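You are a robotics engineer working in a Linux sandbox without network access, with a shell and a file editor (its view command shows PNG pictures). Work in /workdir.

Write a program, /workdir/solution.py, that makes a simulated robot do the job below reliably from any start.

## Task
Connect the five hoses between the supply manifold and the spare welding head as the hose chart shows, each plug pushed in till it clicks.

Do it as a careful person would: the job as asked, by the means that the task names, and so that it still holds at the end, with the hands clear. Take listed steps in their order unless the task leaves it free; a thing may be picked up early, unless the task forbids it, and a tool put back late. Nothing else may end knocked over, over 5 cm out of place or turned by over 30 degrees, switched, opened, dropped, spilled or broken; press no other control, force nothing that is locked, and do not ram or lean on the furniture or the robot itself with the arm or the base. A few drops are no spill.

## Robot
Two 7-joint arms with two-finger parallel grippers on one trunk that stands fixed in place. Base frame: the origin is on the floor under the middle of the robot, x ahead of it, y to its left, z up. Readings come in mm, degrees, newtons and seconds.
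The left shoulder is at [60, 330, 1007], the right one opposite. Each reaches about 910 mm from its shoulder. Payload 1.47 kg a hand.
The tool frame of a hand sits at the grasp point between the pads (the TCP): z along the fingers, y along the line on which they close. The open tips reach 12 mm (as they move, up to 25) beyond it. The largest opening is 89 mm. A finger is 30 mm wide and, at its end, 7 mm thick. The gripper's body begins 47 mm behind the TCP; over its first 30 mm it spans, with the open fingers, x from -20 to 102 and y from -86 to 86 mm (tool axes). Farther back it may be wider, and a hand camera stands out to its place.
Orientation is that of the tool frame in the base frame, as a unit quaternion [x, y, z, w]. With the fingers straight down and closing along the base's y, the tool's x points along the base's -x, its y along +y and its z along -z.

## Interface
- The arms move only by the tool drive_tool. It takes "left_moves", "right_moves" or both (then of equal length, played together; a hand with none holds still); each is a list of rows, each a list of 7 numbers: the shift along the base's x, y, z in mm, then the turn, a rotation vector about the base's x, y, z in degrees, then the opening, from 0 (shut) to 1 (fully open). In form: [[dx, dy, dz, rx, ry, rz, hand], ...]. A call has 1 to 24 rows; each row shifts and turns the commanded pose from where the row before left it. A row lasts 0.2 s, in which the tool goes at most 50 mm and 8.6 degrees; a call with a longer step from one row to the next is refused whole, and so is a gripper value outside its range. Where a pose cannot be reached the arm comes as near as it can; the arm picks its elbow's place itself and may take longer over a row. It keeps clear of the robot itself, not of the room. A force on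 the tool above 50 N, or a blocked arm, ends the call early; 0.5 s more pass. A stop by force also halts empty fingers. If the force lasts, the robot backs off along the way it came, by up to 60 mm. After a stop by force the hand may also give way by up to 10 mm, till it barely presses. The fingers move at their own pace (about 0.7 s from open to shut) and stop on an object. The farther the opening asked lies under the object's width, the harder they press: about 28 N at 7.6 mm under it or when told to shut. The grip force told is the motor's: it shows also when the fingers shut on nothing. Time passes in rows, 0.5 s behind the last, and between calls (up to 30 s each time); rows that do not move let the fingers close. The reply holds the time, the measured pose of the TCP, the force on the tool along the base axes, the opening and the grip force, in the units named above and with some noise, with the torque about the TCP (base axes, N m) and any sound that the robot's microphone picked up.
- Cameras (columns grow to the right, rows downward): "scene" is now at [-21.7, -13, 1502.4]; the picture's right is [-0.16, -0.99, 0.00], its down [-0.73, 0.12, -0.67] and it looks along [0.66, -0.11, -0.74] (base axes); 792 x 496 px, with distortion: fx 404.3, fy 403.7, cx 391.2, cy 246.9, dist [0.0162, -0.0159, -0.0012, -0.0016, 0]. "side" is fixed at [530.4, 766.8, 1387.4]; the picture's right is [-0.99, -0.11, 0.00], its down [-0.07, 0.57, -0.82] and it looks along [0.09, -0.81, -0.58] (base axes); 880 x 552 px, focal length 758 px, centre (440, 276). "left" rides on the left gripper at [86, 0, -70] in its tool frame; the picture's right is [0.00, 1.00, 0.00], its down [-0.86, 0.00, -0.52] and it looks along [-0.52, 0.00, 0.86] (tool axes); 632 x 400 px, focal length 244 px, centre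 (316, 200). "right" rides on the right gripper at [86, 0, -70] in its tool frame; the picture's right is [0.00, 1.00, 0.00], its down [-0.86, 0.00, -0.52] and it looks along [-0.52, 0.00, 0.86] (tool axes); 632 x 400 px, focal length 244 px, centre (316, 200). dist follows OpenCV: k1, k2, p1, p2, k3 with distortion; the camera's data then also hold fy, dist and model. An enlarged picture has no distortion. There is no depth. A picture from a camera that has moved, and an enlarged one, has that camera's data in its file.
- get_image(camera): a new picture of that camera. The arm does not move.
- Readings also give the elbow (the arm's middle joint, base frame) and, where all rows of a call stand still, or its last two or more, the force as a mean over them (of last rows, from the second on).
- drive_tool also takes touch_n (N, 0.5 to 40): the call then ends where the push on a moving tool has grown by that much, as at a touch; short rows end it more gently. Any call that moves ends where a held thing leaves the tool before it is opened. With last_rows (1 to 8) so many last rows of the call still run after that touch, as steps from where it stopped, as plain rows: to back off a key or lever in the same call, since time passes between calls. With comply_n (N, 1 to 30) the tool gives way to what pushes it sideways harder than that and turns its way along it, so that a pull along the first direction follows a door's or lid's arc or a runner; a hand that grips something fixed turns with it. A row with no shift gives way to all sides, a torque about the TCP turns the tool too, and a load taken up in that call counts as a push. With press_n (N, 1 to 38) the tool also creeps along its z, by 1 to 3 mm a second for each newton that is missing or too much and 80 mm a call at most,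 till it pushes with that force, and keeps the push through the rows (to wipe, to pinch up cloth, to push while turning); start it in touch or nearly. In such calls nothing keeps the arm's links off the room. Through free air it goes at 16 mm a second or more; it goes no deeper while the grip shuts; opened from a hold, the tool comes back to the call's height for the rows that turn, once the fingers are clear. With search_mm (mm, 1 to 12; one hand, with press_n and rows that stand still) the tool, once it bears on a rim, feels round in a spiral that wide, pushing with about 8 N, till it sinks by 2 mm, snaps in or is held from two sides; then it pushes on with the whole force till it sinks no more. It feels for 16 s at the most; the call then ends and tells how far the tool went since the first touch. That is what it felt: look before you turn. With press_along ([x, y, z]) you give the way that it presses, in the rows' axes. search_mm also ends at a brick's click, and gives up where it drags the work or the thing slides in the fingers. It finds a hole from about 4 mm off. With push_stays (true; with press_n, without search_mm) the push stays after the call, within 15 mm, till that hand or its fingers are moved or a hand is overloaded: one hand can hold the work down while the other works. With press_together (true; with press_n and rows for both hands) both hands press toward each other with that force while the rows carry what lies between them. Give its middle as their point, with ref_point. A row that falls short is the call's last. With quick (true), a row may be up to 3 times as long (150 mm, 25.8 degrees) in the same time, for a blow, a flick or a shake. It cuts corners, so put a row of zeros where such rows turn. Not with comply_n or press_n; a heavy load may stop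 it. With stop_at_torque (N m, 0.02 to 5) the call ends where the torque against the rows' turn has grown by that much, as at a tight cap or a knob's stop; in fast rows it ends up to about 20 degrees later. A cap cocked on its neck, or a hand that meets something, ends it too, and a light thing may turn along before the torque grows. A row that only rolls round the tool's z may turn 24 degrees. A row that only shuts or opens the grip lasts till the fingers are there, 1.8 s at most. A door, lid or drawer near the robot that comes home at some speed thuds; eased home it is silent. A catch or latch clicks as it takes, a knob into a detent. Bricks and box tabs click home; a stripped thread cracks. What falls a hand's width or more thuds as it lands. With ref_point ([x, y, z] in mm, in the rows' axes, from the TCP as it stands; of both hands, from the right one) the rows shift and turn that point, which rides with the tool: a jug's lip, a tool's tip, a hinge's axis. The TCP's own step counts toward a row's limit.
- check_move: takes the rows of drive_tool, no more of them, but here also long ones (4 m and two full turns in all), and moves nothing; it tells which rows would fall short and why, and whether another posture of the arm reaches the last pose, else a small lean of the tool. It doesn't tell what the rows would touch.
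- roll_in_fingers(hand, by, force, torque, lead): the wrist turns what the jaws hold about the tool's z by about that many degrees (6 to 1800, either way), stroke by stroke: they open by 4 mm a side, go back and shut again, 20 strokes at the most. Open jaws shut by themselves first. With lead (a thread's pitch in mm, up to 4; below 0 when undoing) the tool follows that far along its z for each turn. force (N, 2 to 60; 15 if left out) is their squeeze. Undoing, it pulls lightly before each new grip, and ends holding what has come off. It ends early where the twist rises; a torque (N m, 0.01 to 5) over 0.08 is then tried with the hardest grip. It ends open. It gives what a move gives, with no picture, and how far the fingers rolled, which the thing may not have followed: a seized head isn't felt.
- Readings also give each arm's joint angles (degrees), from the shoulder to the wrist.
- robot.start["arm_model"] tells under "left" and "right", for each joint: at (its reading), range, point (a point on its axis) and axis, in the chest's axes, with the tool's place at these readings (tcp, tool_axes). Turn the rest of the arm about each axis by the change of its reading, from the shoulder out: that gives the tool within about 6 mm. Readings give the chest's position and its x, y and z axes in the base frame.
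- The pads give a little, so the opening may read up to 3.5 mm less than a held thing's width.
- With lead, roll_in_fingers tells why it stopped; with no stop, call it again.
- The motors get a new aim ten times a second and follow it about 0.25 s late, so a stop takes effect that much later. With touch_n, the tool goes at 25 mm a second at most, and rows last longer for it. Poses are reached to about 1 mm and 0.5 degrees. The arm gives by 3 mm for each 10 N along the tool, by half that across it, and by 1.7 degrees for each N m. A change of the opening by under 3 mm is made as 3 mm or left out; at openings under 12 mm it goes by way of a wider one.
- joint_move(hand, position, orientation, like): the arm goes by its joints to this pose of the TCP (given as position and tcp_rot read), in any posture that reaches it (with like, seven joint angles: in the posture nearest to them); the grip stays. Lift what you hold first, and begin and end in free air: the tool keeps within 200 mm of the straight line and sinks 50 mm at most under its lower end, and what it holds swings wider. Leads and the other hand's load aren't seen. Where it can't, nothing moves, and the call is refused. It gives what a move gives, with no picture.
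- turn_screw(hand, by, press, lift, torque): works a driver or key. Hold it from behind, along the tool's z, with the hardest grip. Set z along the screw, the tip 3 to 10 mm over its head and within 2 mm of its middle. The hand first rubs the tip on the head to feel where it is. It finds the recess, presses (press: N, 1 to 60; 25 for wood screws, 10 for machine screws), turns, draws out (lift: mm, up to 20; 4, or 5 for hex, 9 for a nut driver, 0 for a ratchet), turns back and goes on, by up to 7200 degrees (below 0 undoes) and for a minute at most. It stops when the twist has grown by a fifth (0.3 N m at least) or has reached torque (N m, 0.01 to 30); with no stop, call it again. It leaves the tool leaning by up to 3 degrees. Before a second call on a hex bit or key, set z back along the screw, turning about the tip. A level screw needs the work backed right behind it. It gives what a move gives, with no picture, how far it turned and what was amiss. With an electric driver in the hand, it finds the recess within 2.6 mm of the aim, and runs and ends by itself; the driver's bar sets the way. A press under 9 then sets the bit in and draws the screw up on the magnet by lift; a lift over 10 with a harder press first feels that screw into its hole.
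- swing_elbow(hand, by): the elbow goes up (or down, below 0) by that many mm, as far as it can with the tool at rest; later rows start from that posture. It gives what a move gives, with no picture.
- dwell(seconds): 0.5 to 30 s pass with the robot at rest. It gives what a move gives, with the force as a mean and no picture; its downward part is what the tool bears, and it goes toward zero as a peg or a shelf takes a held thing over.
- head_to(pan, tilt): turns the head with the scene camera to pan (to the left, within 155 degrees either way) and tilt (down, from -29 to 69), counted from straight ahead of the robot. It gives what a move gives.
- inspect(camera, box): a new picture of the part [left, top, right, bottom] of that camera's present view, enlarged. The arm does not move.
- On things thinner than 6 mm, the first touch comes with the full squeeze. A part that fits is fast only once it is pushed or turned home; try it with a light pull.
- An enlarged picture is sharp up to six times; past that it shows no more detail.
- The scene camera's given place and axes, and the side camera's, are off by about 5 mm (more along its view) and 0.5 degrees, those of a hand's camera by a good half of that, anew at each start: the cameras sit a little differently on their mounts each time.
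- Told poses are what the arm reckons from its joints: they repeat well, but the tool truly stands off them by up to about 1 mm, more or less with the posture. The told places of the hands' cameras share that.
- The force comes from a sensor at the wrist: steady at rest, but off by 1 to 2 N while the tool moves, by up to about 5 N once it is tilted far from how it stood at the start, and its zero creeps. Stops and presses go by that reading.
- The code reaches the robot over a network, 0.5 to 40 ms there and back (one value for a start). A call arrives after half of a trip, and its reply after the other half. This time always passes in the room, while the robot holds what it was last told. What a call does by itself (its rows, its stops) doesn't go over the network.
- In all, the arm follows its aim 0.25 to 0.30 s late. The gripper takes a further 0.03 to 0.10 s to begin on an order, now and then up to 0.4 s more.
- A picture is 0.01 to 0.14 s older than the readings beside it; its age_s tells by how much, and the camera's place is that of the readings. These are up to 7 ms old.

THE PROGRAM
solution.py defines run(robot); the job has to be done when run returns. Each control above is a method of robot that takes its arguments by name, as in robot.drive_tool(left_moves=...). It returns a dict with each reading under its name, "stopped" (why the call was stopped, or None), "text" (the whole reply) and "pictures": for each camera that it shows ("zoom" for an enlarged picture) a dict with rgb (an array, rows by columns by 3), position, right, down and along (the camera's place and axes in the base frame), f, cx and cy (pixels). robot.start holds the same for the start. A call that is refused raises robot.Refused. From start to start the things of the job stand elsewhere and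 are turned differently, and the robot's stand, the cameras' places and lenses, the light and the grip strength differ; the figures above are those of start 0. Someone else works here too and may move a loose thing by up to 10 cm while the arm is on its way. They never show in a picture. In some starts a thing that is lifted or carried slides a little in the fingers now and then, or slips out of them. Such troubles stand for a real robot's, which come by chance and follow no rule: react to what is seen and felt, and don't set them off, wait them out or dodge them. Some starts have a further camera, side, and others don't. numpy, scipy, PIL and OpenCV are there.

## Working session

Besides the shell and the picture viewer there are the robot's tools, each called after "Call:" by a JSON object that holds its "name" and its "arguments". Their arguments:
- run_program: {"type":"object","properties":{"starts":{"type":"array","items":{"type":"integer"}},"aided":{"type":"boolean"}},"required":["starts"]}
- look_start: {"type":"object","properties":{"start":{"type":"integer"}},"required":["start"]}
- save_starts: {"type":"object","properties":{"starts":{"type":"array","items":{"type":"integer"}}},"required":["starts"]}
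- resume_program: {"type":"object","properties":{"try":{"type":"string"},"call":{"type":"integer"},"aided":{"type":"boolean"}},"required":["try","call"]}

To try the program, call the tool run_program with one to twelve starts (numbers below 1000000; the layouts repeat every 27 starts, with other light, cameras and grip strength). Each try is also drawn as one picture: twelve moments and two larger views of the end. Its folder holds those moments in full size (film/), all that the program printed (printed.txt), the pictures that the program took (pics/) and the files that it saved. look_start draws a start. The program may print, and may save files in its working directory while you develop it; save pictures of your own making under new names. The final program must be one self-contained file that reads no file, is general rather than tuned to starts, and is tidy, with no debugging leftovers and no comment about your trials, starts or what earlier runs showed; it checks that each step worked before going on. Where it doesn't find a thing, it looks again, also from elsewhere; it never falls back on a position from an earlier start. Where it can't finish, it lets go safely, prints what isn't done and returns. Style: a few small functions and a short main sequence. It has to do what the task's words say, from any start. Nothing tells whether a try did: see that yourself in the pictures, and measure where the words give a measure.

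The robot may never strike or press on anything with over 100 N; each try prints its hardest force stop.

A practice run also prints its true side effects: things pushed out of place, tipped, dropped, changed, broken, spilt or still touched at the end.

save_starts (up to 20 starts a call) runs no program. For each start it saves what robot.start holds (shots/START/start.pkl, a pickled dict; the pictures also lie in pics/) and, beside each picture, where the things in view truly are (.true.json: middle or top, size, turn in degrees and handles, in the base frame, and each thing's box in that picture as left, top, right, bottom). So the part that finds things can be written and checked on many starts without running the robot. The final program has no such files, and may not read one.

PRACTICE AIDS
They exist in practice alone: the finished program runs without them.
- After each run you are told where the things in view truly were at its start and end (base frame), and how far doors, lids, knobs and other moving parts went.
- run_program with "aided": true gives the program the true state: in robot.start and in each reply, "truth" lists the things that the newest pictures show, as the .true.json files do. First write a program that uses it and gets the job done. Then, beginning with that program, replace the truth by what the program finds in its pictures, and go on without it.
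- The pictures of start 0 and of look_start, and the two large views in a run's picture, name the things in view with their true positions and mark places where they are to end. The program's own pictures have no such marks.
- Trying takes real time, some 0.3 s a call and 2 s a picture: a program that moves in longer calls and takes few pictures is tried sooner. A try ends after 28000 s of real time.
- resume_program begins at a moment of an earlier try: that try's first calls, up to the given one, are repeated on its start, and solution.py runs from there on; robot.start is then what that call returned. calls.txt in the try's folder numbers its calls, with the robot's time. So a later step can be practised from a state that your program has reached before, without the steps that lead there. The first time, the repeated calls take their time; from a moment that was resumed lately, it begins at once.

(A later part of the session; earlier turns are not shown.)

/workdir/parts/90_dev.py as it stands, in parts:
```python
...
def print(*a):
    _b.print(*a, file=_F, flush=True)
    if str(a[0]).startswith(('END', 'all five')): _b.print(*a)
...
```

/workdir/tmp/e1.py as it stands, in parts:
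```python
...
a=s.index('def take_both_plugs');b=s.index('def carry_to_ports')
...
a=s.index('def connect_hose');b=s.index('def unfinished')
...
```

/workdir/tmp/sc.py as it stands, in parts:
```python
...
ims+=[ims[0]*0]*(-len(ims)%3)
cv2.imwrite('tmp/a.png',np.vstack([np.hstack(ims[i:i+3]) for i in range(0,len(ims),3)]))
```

View /workdir/runs/044_start235/film.png

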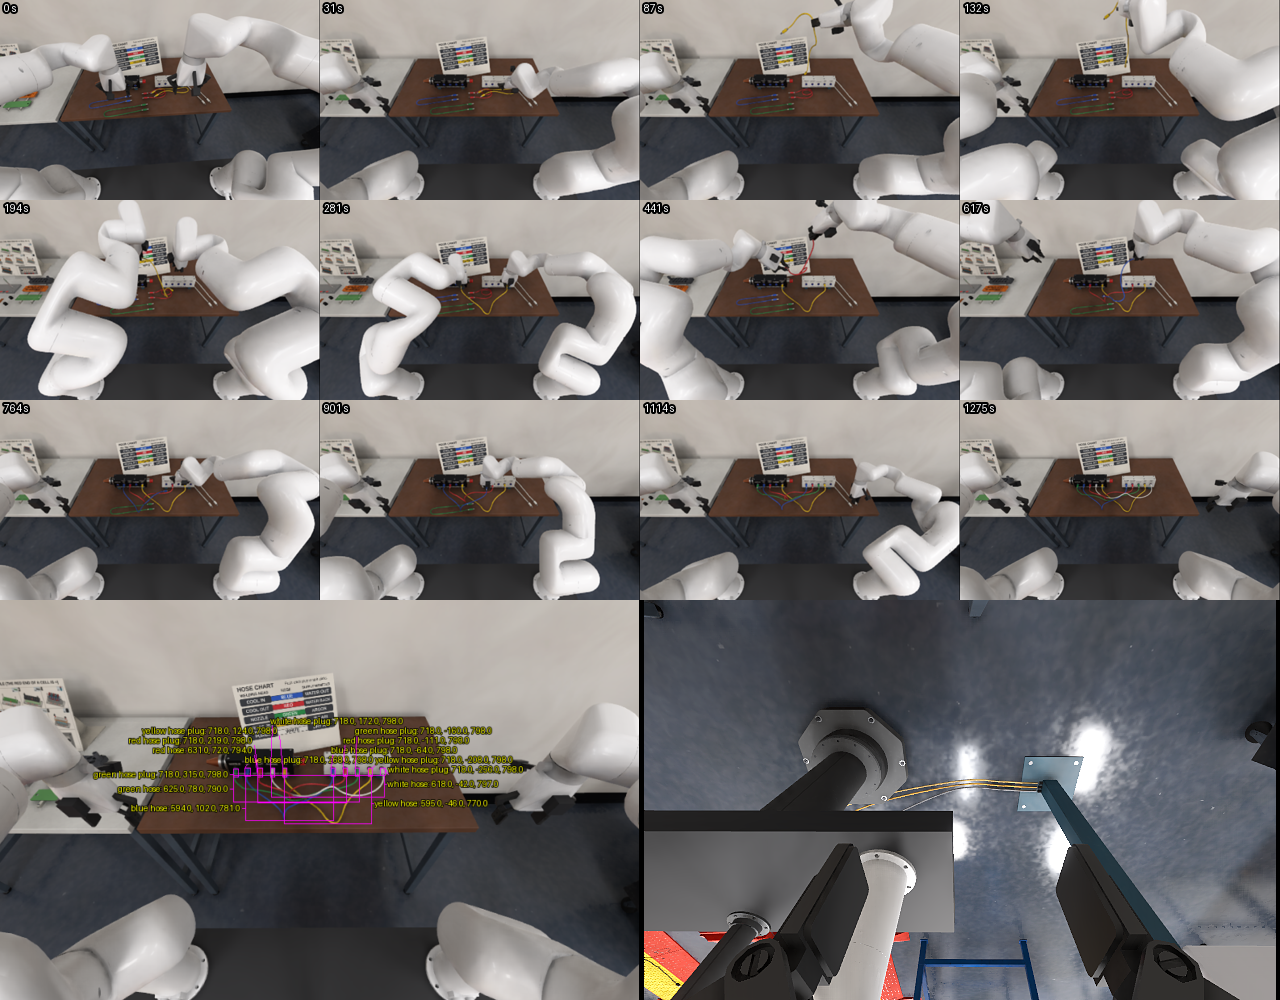

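```bash
cd /workdir && cmp solution.py runs/044_start235/solution.py && echo same; cat parts/10_base.py parts/20_ports.py; grep -nE "open\(|imwrite|pickle|truth|start [0-9]|TODO|debug" solution.py
```

```text
same
"""Connect the five hoses between the welding head and the supply manifold.

One hand takes a hose off the table and hoists it, the other takes the plug that hangs at its far end. Each hand then
feels its plug into the port on its own side and pushes till it clicks. Last, all ports are checked from above.
Lengths are in mm and angles in degrees, in the base frame unless said otherwise.
"""
from collections import namedtuple
from contextlib import suppress
from itertools import product

import cv2
import numpy as np
from scipy import ndimage
from scipy.optimize import least_squares
from scipy.spatial.transform import Rotation

# The left hand serves the welding head, the right hand the manifold. Ports are listed from left to right.
PORT_LABELS = {"left": ["NOZZLE", "COOL IN", "COOL OUT", "PURGE", "CROSS JET"],
               "right": ["WATER OUT", "WATER BACK", "ARGON", "JET AIR", "DRY AIR"]}
CHART = {"blue": {"left": "COOL IN", "right": "WATER OUT"},
         "red": {"left": "COOL OUT", "right": "WATER BACK"},
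         "green": {"left": "NOZZLE", "right": "ARGON"},
         "yellow": {"left": "CROSS JET", "right": "JET AIR"},
         "white": {"left": "PURGE", "right": "DRY AIR"}}
SIDE = {"left": 1, "right": -1}
SHOULDER = {"left": np.array([60, 330, 1007]), "right": np.array([60, -330, 1007])}

TABLE_Z = 740
TABLE_BROWN = np.array([95.0, 68.0, 54.0])
PORT_Z = TABLE_Z + 58
PORT_STEPS = 48 * np.arange(2, -3, -1)
HOSE_WIDTH, SLEEVE_WIDTH, SLEEVE_LENGTH, TIP_LENGTH = 6, 14, 28, 14
X, Y, Z = np.eye(3)

# Boxes round the solid parts of each block, from the mouth of its middle port: (inward, left, up).
SOLIDS = {"left": [((8, -131, -40), (82, 131, 42)), ((10, 131, -38), (80, 220, 38)), ((22, -186, -26), (68, -131, 24))],
          "right": [((8, -135, -40), (100, 135, 42))]}

# Grids of points on the fingers, the knuckles and the camera of a hand, from its fingertips, in the tool's axes.
HAND_OUTLINE = [([-16, 0, 16], range(-45, 46, 15), [-50]), ([-25, 0, 34], range(-63, 64, 21), [-65, -90]),
                ([55, 80, 108], [-20, 20], [-80])]

FULL_OPEN, GRIP_OPEN = 89, 25
FINGER_WIDTH, FINGER_REACH = 30, 25  # the latter of the nearly shut fingertips beyond the TCP
WRIST_BEHIND, WRIST_ASIDE, ARM_LENGTH = 247, 76, 635  # the wrist from the TCP, and at most from the shoulder
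CAMERA_MOUNT = np.array([86.0, 0.0, -70.0])
REST_POSTURE = [-20, -32, -6, 140, -3, 71, -25]
TILTS = (12, 0, 25)  # of the fingers on a level plug: the first is the best, the last reaches farthest

HOIST_X, HANGING_Z = 610, 950  # about where the far plug of a hoisted hose is to hang
FULL_HANG, HALF_HOSE = 520, 260  # of that plug below a hand that holds the other plug; from a plug to the hose's bend
ABOVE = 60  # a camera is above what lies this near to its plumb line
LOOSE_GAP = 4  # a plug that stands out this far has come loose since its click

HOSE_GRIP_COST, COVERED_COST, HOOK_COST, REDO_COST, SWAP_COST = 6, 10, 12, 12, 1
RANK = {"blue": 0, "red": 0, "yellow": 0, "green": 1, "white": 2}  # long spans stand in the air, so they go on last
MAX_TRIES = 40
NOTHING, HOSE, PLUG = range(3)  # what a hand holds

Block = namedtuple("Block", "mouths axis")  # of the five ports, and the way into them
Plug = namedtuple("Plug", "centre axis score")  # middle of the sleeve, direction of the tip
Spot = namedtuple("Spot", "cost colour hand tips rotation plug hang", defaults=[None, FULL_HANG])  # a place to grip


class Setback(Exception):
    """A step did not work; the hands let go and the job goes on from a new look."""


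# ---------------------------------------------------------------- geometry

def unit(v):
    return v / np.linalg.norm(v, axis=-1, keepdims=True)


def distance(a, b):
    return np.linalg.norm(a - b, axis=-1)


def dot(a, b):
    return (a * b).sum(-1, keepdims=True)


def turn(axis, degrees):
    return Rotation.from_rotvec(axis * degrees, degrees=True)


def heading(degrees):
    a = np.radians(degrees)
    return np.stack([np.cos(a), np.sin(a), 0 * a], -1)


def bearing(v):
    return np.degrees(np.arctan2(v[..., 1], v[..., 0]))


def directions(angles):
    """Unit vectors for pairs of dip and bearing."""
    return Rotation.from_euler("yz", angles.reshape(-1, 2), degrees=True).apply(X)


def nearest_turn(degrees, to):
    return degrees + 360 * round((to - degrees) / 360)


def grid(*ranges):
    return np.stack(np.meshgrid(*ranges, indexing="ij"), -1).astype(float)


def level_patch(centre, half_x, half_y, step=2):
    return centre + grid(np.arange(-half_x, half_x + 1, step), np.arange(-half_y, half_y + 1, step), [0])[:, :, 0]


def around(centre, axis, offsets, normal=Z):
    """Points at (along, across) offsets from each centre, in the plane of its axis square to the normal."""
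    across = unit(np.cross(normal, axis))
    offsets = np.reshape(offsets, (-1, 2))
    return centre[..., None, :] + axis[..., None, :] * offsets[:, :1] + across[..., None, :] * offsets[:, 1:]


def tool(azimuth=0, tilt=0):
    """Fingers down with the hand camera towards the azimuth; tilt swings the fingertips that way too."""
    return turn(Z, azimuth) * turn(Y, -tilt) * turn(X, 180)


def azimuth_of(rotation):
    """How far the tool is turned about the vertical, apart from its lean."""
    return 2 * bearing(rotation.as_quat())


def sleeve_grip(plug, tilt):
    """Place of the fingertips and turn of the tool on a lying plug; the front of the sleeve stays free."""
    azimuth, half = bearing(plug.axis), FINGER_WIDTH / 2 * heading(tilt)
    return plug.centre + (10 - half[0]) * heading(azimuth) + (half[1] - SLEEVE_WIDTH / 2) * Z, tool(azimuth, tilt)


def hanging_grip(plug, way):
    """The same on a hanging plug, with the fingers coming along a level way and not from below."""
    frame = Rotation.align_vectors([plug.axis, way], [X, -Z], weights=[np.inf, 1])[0]
    rotation = frame * tool(0, np.clip(np.degrees(np.arcsin(plug.axis @ way)), TILTS[0], TILTS[-1]))
    return plug.centre + frame.apply([8.5, 0, -3]) - FINGER_WIDTH / 2 * rotation.apply(X), rotation


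def tcp(tips, rotation):
    return tips - FINGER_REACH * rotation.apply(Z)


def reach_cost(hand, position, rotation):
    """Grows as the arm has to stretch for this pose of the TCP, without bound where it cannot."""
    fingers = rotation.apply(Z)
    wrist = position - WRIST_BEHIND * fingers - SHOULDER[hand]
    stretch = np.hypot(wrist @ fingers, np.linalg.norm(np.cross(wrist, fingers)) - WRIST_ASIDE)
    return max(0, 2 + (stretch - ARM_LENGTH) / 30) if stretch < ARM_LENGTH else np.inf


def wrist_azimuth(hand, position, rotation):
    """The azimuth of a pose as the wrist reaches it, and how far that is from the middle of the wrist's range."""
    middle = bearing(position - SHOULDER[hand]) - 22 * SIDE[hand]
    azimuth = nearest_turn(azimuth_of(rotation), middle)
    return azimuth, abs(azimuth - middle)


def port_pose(mouth, axis, held):
    """The pose that puts the tip of a held plug at a port's mouth."""
    upright = tool(bearing(axis))
    rotation = Rotation.align_vectors([axis], [upright.apply(held.axis)])[0] * upright
    return mouth - (SLEEVE_LENGTH / 2 + TIP_LENGTH) * axis - rotation.apply(held.centre), rotation


def to_tool(plug, position, rotation):
    return plug._replace(centre=rotation.inv().apply(plug.centre - position), axis=rotation.inv().apply(plug.axis))


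def to_base(plug, position, rotation):
    return plug._replace(centre=position + rotation.apply(plug.centre), axis=rotation.apply(plug.axis))


# ---------------------------------------------------------------- pictures

def ramp(value, low, high):
    return np.clip((value - low) / (high - low), 0, 1)


def colour_layers(raw, balance, spread):
    """How much each pixel looks like each hose, any hose, bare metal and the table.

    Colours fade where they are overexposed, so they spread by some pixels into glare.
    """
    rgb = raw * balance
    r, g, b = np.moveaxis(rgb, -1, 0)
    low, high = rgb.min(-1), rgb.max(-1)
    grey = ramp(b / (r + 10), 0.64, 0.78) * ramp(low / (high + 10), 0.55, 0.7)
    layers = {"blue": ramp((b - np.maximum(r, g)) / (b + 25), 0.1, 0.28),
              "green": ramp((g - np.maximum(r, b)) / (g + 25), 0.0, 0.18),
              "red": ramp((r - g - 1.5 * abs(g - b)) / (r + 25), 0.15, 0.36),
              "yellow": ramp((g - b - 1.5 * abs(r - g)) / (r + 25), 0.06, 0.24)}
    pale_yellow = ramp(raw[..., :2].min(-1), 232, 246) * ramp(raw[..., 1] - raw[..., 2], 4, 14)
    layers["yellow"] = np.maximum(layers["yellow"], pale_yellow * ndimage.maximum_filter(layers["yellow"], spread))
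    for colour, channel in (("yellow", 1), ("blue", 2)):
        glare = ramp(raw[..., channel], 235, 248)
        layers[colour] = np.maximum(layers[colour], glare * ndimage.grey_closing(layers[colour], spread))
    layers["white"] = grey * ramp(low, 65, 100) * (1 - layers["yellow"])
    hose = np.maximum.reduce(list(layers.values()))
    return {**layers, "hose": hose, "metal": grey * ramp(low, 35, 60),
            "table": ramp((r - b) / (r + 25), 0.12, 0.22) * (1 - hose)}


class Picture:
    """A picture whose layers are read at points in space."""

    def __init__(self, data, shift=0):
        self.origin = np.array(data["position"]) + shift
        self.axes = np.array([data["right"], data["down"], data["along"]])
        self.f, self.middle = data["f"], np.array([data["cx"], data["cy"]]) - 0.5
        rgb = cv2.GaussianBlur(np.asarray(data["rgb"], np.float32), (0, 0), 0.7)
        self.layers = dict(zip("rgb", np.moveaxis(rgb, -1, 0)))
        table = grid(np.arange(480, 760, 5), np.arange(-520, 520, 5), [TABLE_Z])
        seen = np.stack([self.read(channel, table) for channel in "rgb"], -1).reshape(-1, 3)
        brown = seen[(seen[:, 0] > 1.25 * seen[:, 2] + 8) & (seen[:, 1] < 1.8 * seen[:, 2])]
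        balance = TABLE_BROWN / np.median(brown, 0) if len(brown) > 20 else 1
        self.layers.update(colour_layers(rgb, np.float32(balance), int(12 * self.f / (self.origin[2] - TABLE_Z))))

    def pixel(self, points):
        local = (points - self.origin) @ self.axes.T
        return self.middle + self.f * local[..., :2] / np.maximum(local[..., 2:], 1e-3)

    def box(self, points):
        """The part of the picture that holds these points."""
        pixels = np.clip(self.pixel(points).reshape(-1, 2), 0, self.layers["r"].shape[::-1])
        return [int(value) for value in (*pixels.min(0), *pixels.max(0))]

    def read(self, layer, points):
        columns, rows = np.moveaxis(self.pixel(points), -1, 0)
        return ndimage.map_coordinates(self.layers[layer], [rows, columns], order=1)


def camera_error(picture, position, rotation, gap):
    """How far the hand camera sits from its told place (tool axes), from the outline of the open fingers."""
    inner, outer = gap / 2, gap / 2 + 7.5
    edges = [((15, y, 12), X) for y in np.linspace(inner + 2.5, outer - 1.5, 8)]
    edges += [((x, inner, 10.5), -Y) for x in np.linspace(-12, 12, 8)]
    edges += [((15, outer, z), Y) for z in np.linspace(-6, 9, 8)]
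    points, outward = (np.concatenate([part, np.multiply(part, [1, -1, 1])]) for part in zip(*edges))
    best = np.zeros(3)
    for step in (1.0, 0.25):
        errors = best + grid(*[np.arange(-9, 10) * step] * 3).reshape(-1, 3)
        inside, outside = (position + rotation.apply(points + side * outward) - rotation.apply(errors)[:, None]
                           for side in (-0.7 * step, 0.7 * step))
        contrast = np.log((picture.read("r", outside) + 10) / (picture.read("r", inside) + 10))
        best = errors[np.argmax(np.tanh(2 * contrast).sum(1))]
    return best


def find_row(pictures, side):
    """The rough middle of a row of five blue collars on one side of the table, or None."""
    points = grid(np.arange(600, 880, 1.5), side * np.arange(-130, 480, 1.5), [PORT_Z])[:, :, 0]
    blue, table = (np.max([picture.read(layer, points) for picture in pictures], 0) for layer in ("blue", "table"))
    spots = np.minimum(ndimage.gaussian_filter(blue, 2.5), 0.6) - ndimage.uniform_filter(blue, (5, 31))
    spots = ndimage.maximum_filter(spots - ndimage.uniform_filter(table, (9, 31)), 3)
    rows = sum(np.roll(spots, round(step / 1.5), 1) for step in PORT_STEPS) * (side * points[..., 1] > 0)
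    return points.reshape(-1, 3)[rows.argmax()] if rows.max() > 0.7 else None


def bore_likeness(picture, places):
    """How much each place looks like a port's mouth: a dark bore in a bright rim in a blue collar."""
    circle = heading(np.arange(0, 360, 20.0))[:, [2, 0, 1]]
    places = places[..., None, :]
    rim, bore, core = (picture.read("b", places + radius * circle) for radius in (5.0, 3.5, 1.5))
    contrast = np.tanh(np.log((rim + 20) / ((bore + core) / 2 + 20))).mean(-1)
    return contrast * ramp(picture.read("blue", places + 7 * circle).mean(-1), 0.1, 0.5)


def find_bores(picture, rough):
    """Lines of sight (port index, origin, direction) to the bores of the row near a rough middle."""
    rows = level_patch(rough, 36, 20, 1).reshape(-1, 1, 3) + PORT_STEPS[:, None] * Y
    row = rows[np.clip(bore_likeness(picture, rows), 0, 1).sum(1).argmax()]
    for index, place in enumerate(row):
        for step in (0.5, 0.08):
            places = place + grid([0], *[np.arange(-10, 11) * step] * 2).reshape(-1, 3)
            likeness = bore_likeness(picture, places)
            place = places[likeness.argmax()]
        if likeness.max() > 0.3:
            yield index, picture.origin, unit(place - picture.origin)


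def fit_ports(pictures, rough):
    """The block whose row of ports lies near a rough place, or None if too few bores are clear."""
    sights = [sight for picture in pictures for sight in find_bores(picture, rough)]
    if len({k for k, _, _ in sights}) < 3:
        return None
    index, origins, rays = (np.array(column) for column in zip(*sights))

    def mouths(row):
        return row[:3] + PORT_STEPS[:, None] * heading(row[3] + 90)

    def misses(row):
        return np.cross(mouths(row)[index] - origins, rays).ravel()

    fit = least_squares(misses, [*rough, 0], loss="cauchy", f_scale=0.4)
    return Block(mouths(fit.x), heading(fit.x[3]))
```

```bash
cd /workdir && ls runs/044_start235/pics | head -12; ls runs/044_start235/film; ls shots | head -40
```

```text
000_left.json
000_left.png
000_right.json
000_right.png
000_scene.json
000_scene.png
000_side.json
000_side.png
002_scene.json
002_scene.png
009_zoom.json
009_zoom.png
00_0s.png
01_31s.png
02_87s.png
03_132s.png
04_194s.png
05_281s.png
06_441s.png
07_617s.png
08_764s.png
09_901s.png
10_1114s.png
11_1275s.png
0
1
10
11
12
13
14
15
16
17
18
19
2
20
21
22
23
24
25
26
3
4
5
6
7
8
9
```

```bash
cd /workdir && cat > tmp/charts.py <<'E'
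import glob,cv2,json,numpy as np
out=[]
for d in sorted(glob.glob('runs/044_start*')):
    f=sorted(glob.glob(d+'/film/11_*.png'))[0]
    im=cv2.imread(f); h,w=im.shape[:2]
    s=w/640
    c=im[int(55*s):int(165*s),int(215*s):int(365*s)]
    c=cv2.resize(c,(400,293),interpolation=cv2.INTER_CUBIC)
    cv2.putText(c,d.split('start')[1],(3,16),0,.6,(0,0,0),2); out.append(c)
print(h,w)
cv2.imwrite('tmp/a.png',np.vstack([np.hstack(out[i:i+4]) for i in range(0,12,4)]))
E
python3 tmp/charts.py
```

```text
400 640
```

View /workdir/tmp/a.png

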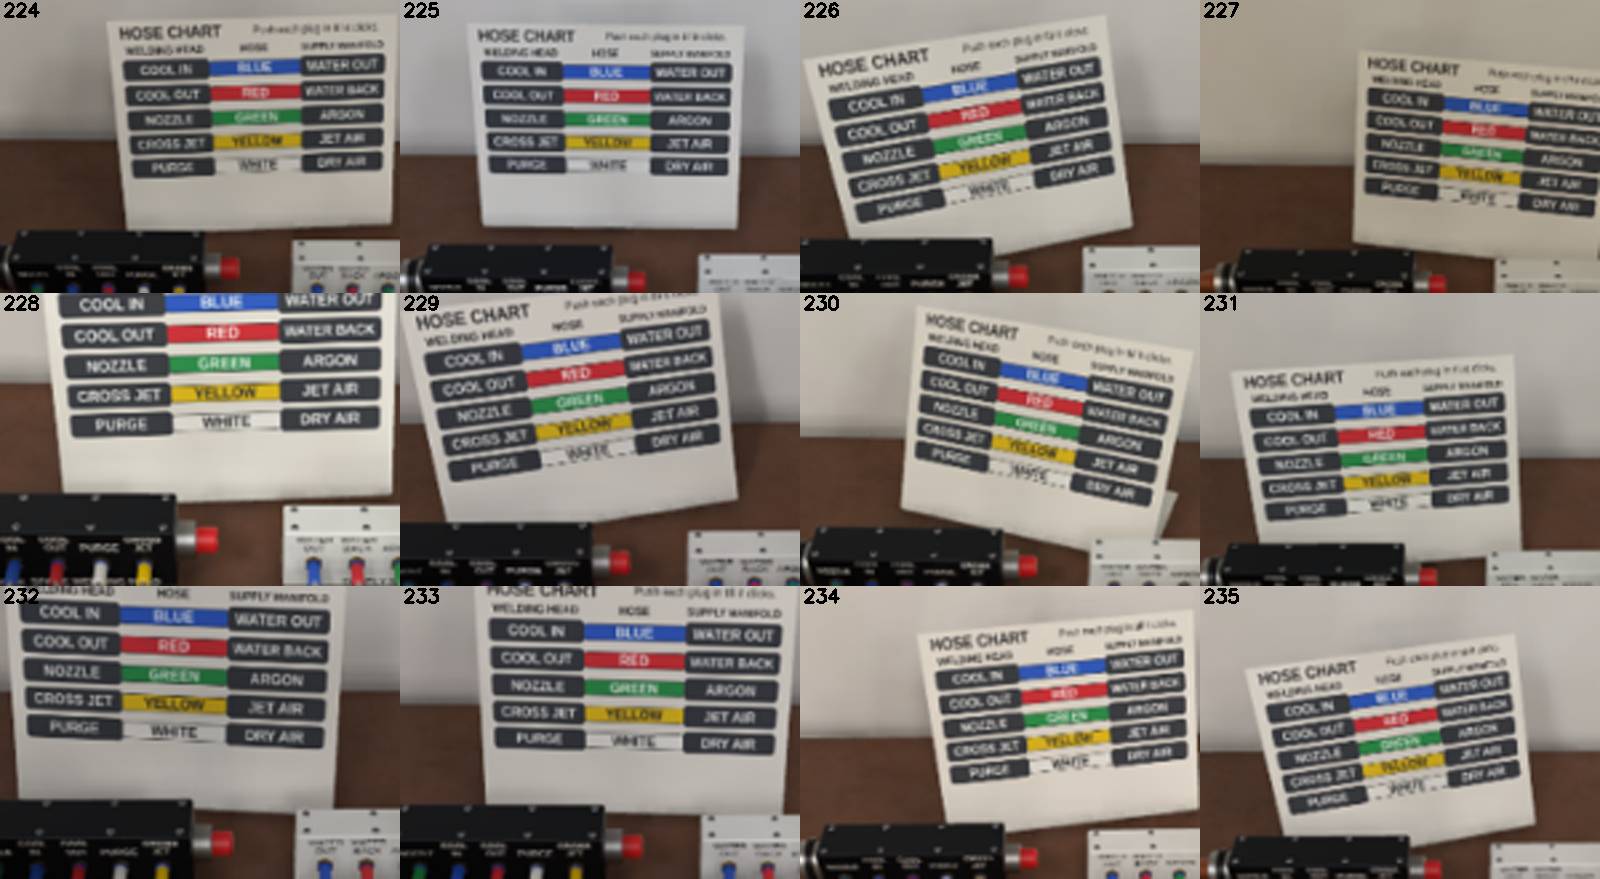

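```bash
cd /workdir && cat parts/30_plugs.py parts/40_arm.py parts/50_cell.py | grep -nE '#|"""' | cut -c1-170; cat runs/044_start*/printed.txt | sort | uniq -c
```

```text
4:    """The mean of a layer over a grid of offsets from each centre, on a plane that faces the camera."""
10:    """Plugs of a colour on a grid of points (2 mm apart in each level) and along any of the axes, best first."""
30:    """The plug slid along its axis to the middle of its sleeve."""
37:    """The plug moved till its sleeve fits the outline in the pictures; the score is the share of edges that agree.
40:    """
50:        facing = np.sign(dot(origins - centre, axis))  # the tip or the hose hides the middle of the nearer rim
71:    """How far the plug in a port stands out from its seat, seen from above; None if its back is not seen."""
81:    """Whether the front of a sleeve is seen at a port, for when a hose hides its back."""
86:    """Places on a grid of points (2 mm apart) where the hose lies free, each with its direction."""
98:    """Numbers for the unbroken lengths of a hose on a grid of points (2 mm apart), zero elsewhere."""
105:    """How often one hose lies across another, from the pieces of both."""
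109:# ---------------------------------------------------------------- the arms
112:    """Play rows of shifts and turns for one arm or both; returns the last reply, which tells of any stop."""
126:    """Take one arm or both straight to their poses; a stop or a miss is a setback."""
137:    """Move with a hose or a plug in the fingers, stopping where it catches."""
145:    """Moves, grip and camera of one hand. Its azimuth counts on through whole turns of the wrist."""
150:        self.plug = None  # the plug in the fingers, in the tool's axes
151:        self.hang = FULL_HANG  # how far the hose hangs down from the fingers
152:        self.source = None  # the pose at which they took it off the table, till it hangs free
170:        """So many rows that lead straight to a pose, the wrist turning the way that its range allows."""
195:        """Shut the fingers on the sleeve of a plug."""
203:        """Open a little and back out along the fingers; if a hose catches on a knuckle, step aside from it."""
214:        """Rise clear of the work and go where the head camera sees the whole table."""
232:        """A picture from the hand camera once the arm has settled, enlarged round the points if there are any."""
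243:# ---------------------------------------------------------------- the table and where to grip
246:    """The two blocks, which ports are filled, and the search for places to grip."""
251:        self.plugged = {}  # by (colour, side) for the plugs in their ports: whether they are home
252:        self.tried = []  # spots that have not led to a connection
253:        self.uppermost = None  # the colour of the hose that was lifted last
254:        self.ends = {}  # by colour, where the loose plugs were last seen
255:        self.covered = {}  # by colour, for the hoses under others: their points, and the unbroken lengths these are on
265:        """Whether any of the points lies in a block or in a connected plug."""
278:        """What it costs the arm and the wrist to put the fingertips there; infinite if the hand has no room."""
285:        """Whether the hose may run under another between a point and its bend, so that it would lift that one too."""
294:        """The spot for a grip on something that wide: dearer if the fingers meet anything or catch another hose."""
311:        """Grips on loose plugs. A hose keeps its bend, so it lies best if the plugs do not swap sides."""
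319:        """Grips on the hose, with the camera towards its nearer end. Held by its bend, it cannot hook on others."""
336:        """The grip on a connected plug, to begin its hose anew."""
348:        """Where to grip next. First comes a hose that is half done, then one on top, one that lies wholly where
349:        the connected ones will cover it, one of short span, one over the table's edge, one far back."""
     12 all five hoses are connected
      1 setback: something lies under the left hand
```

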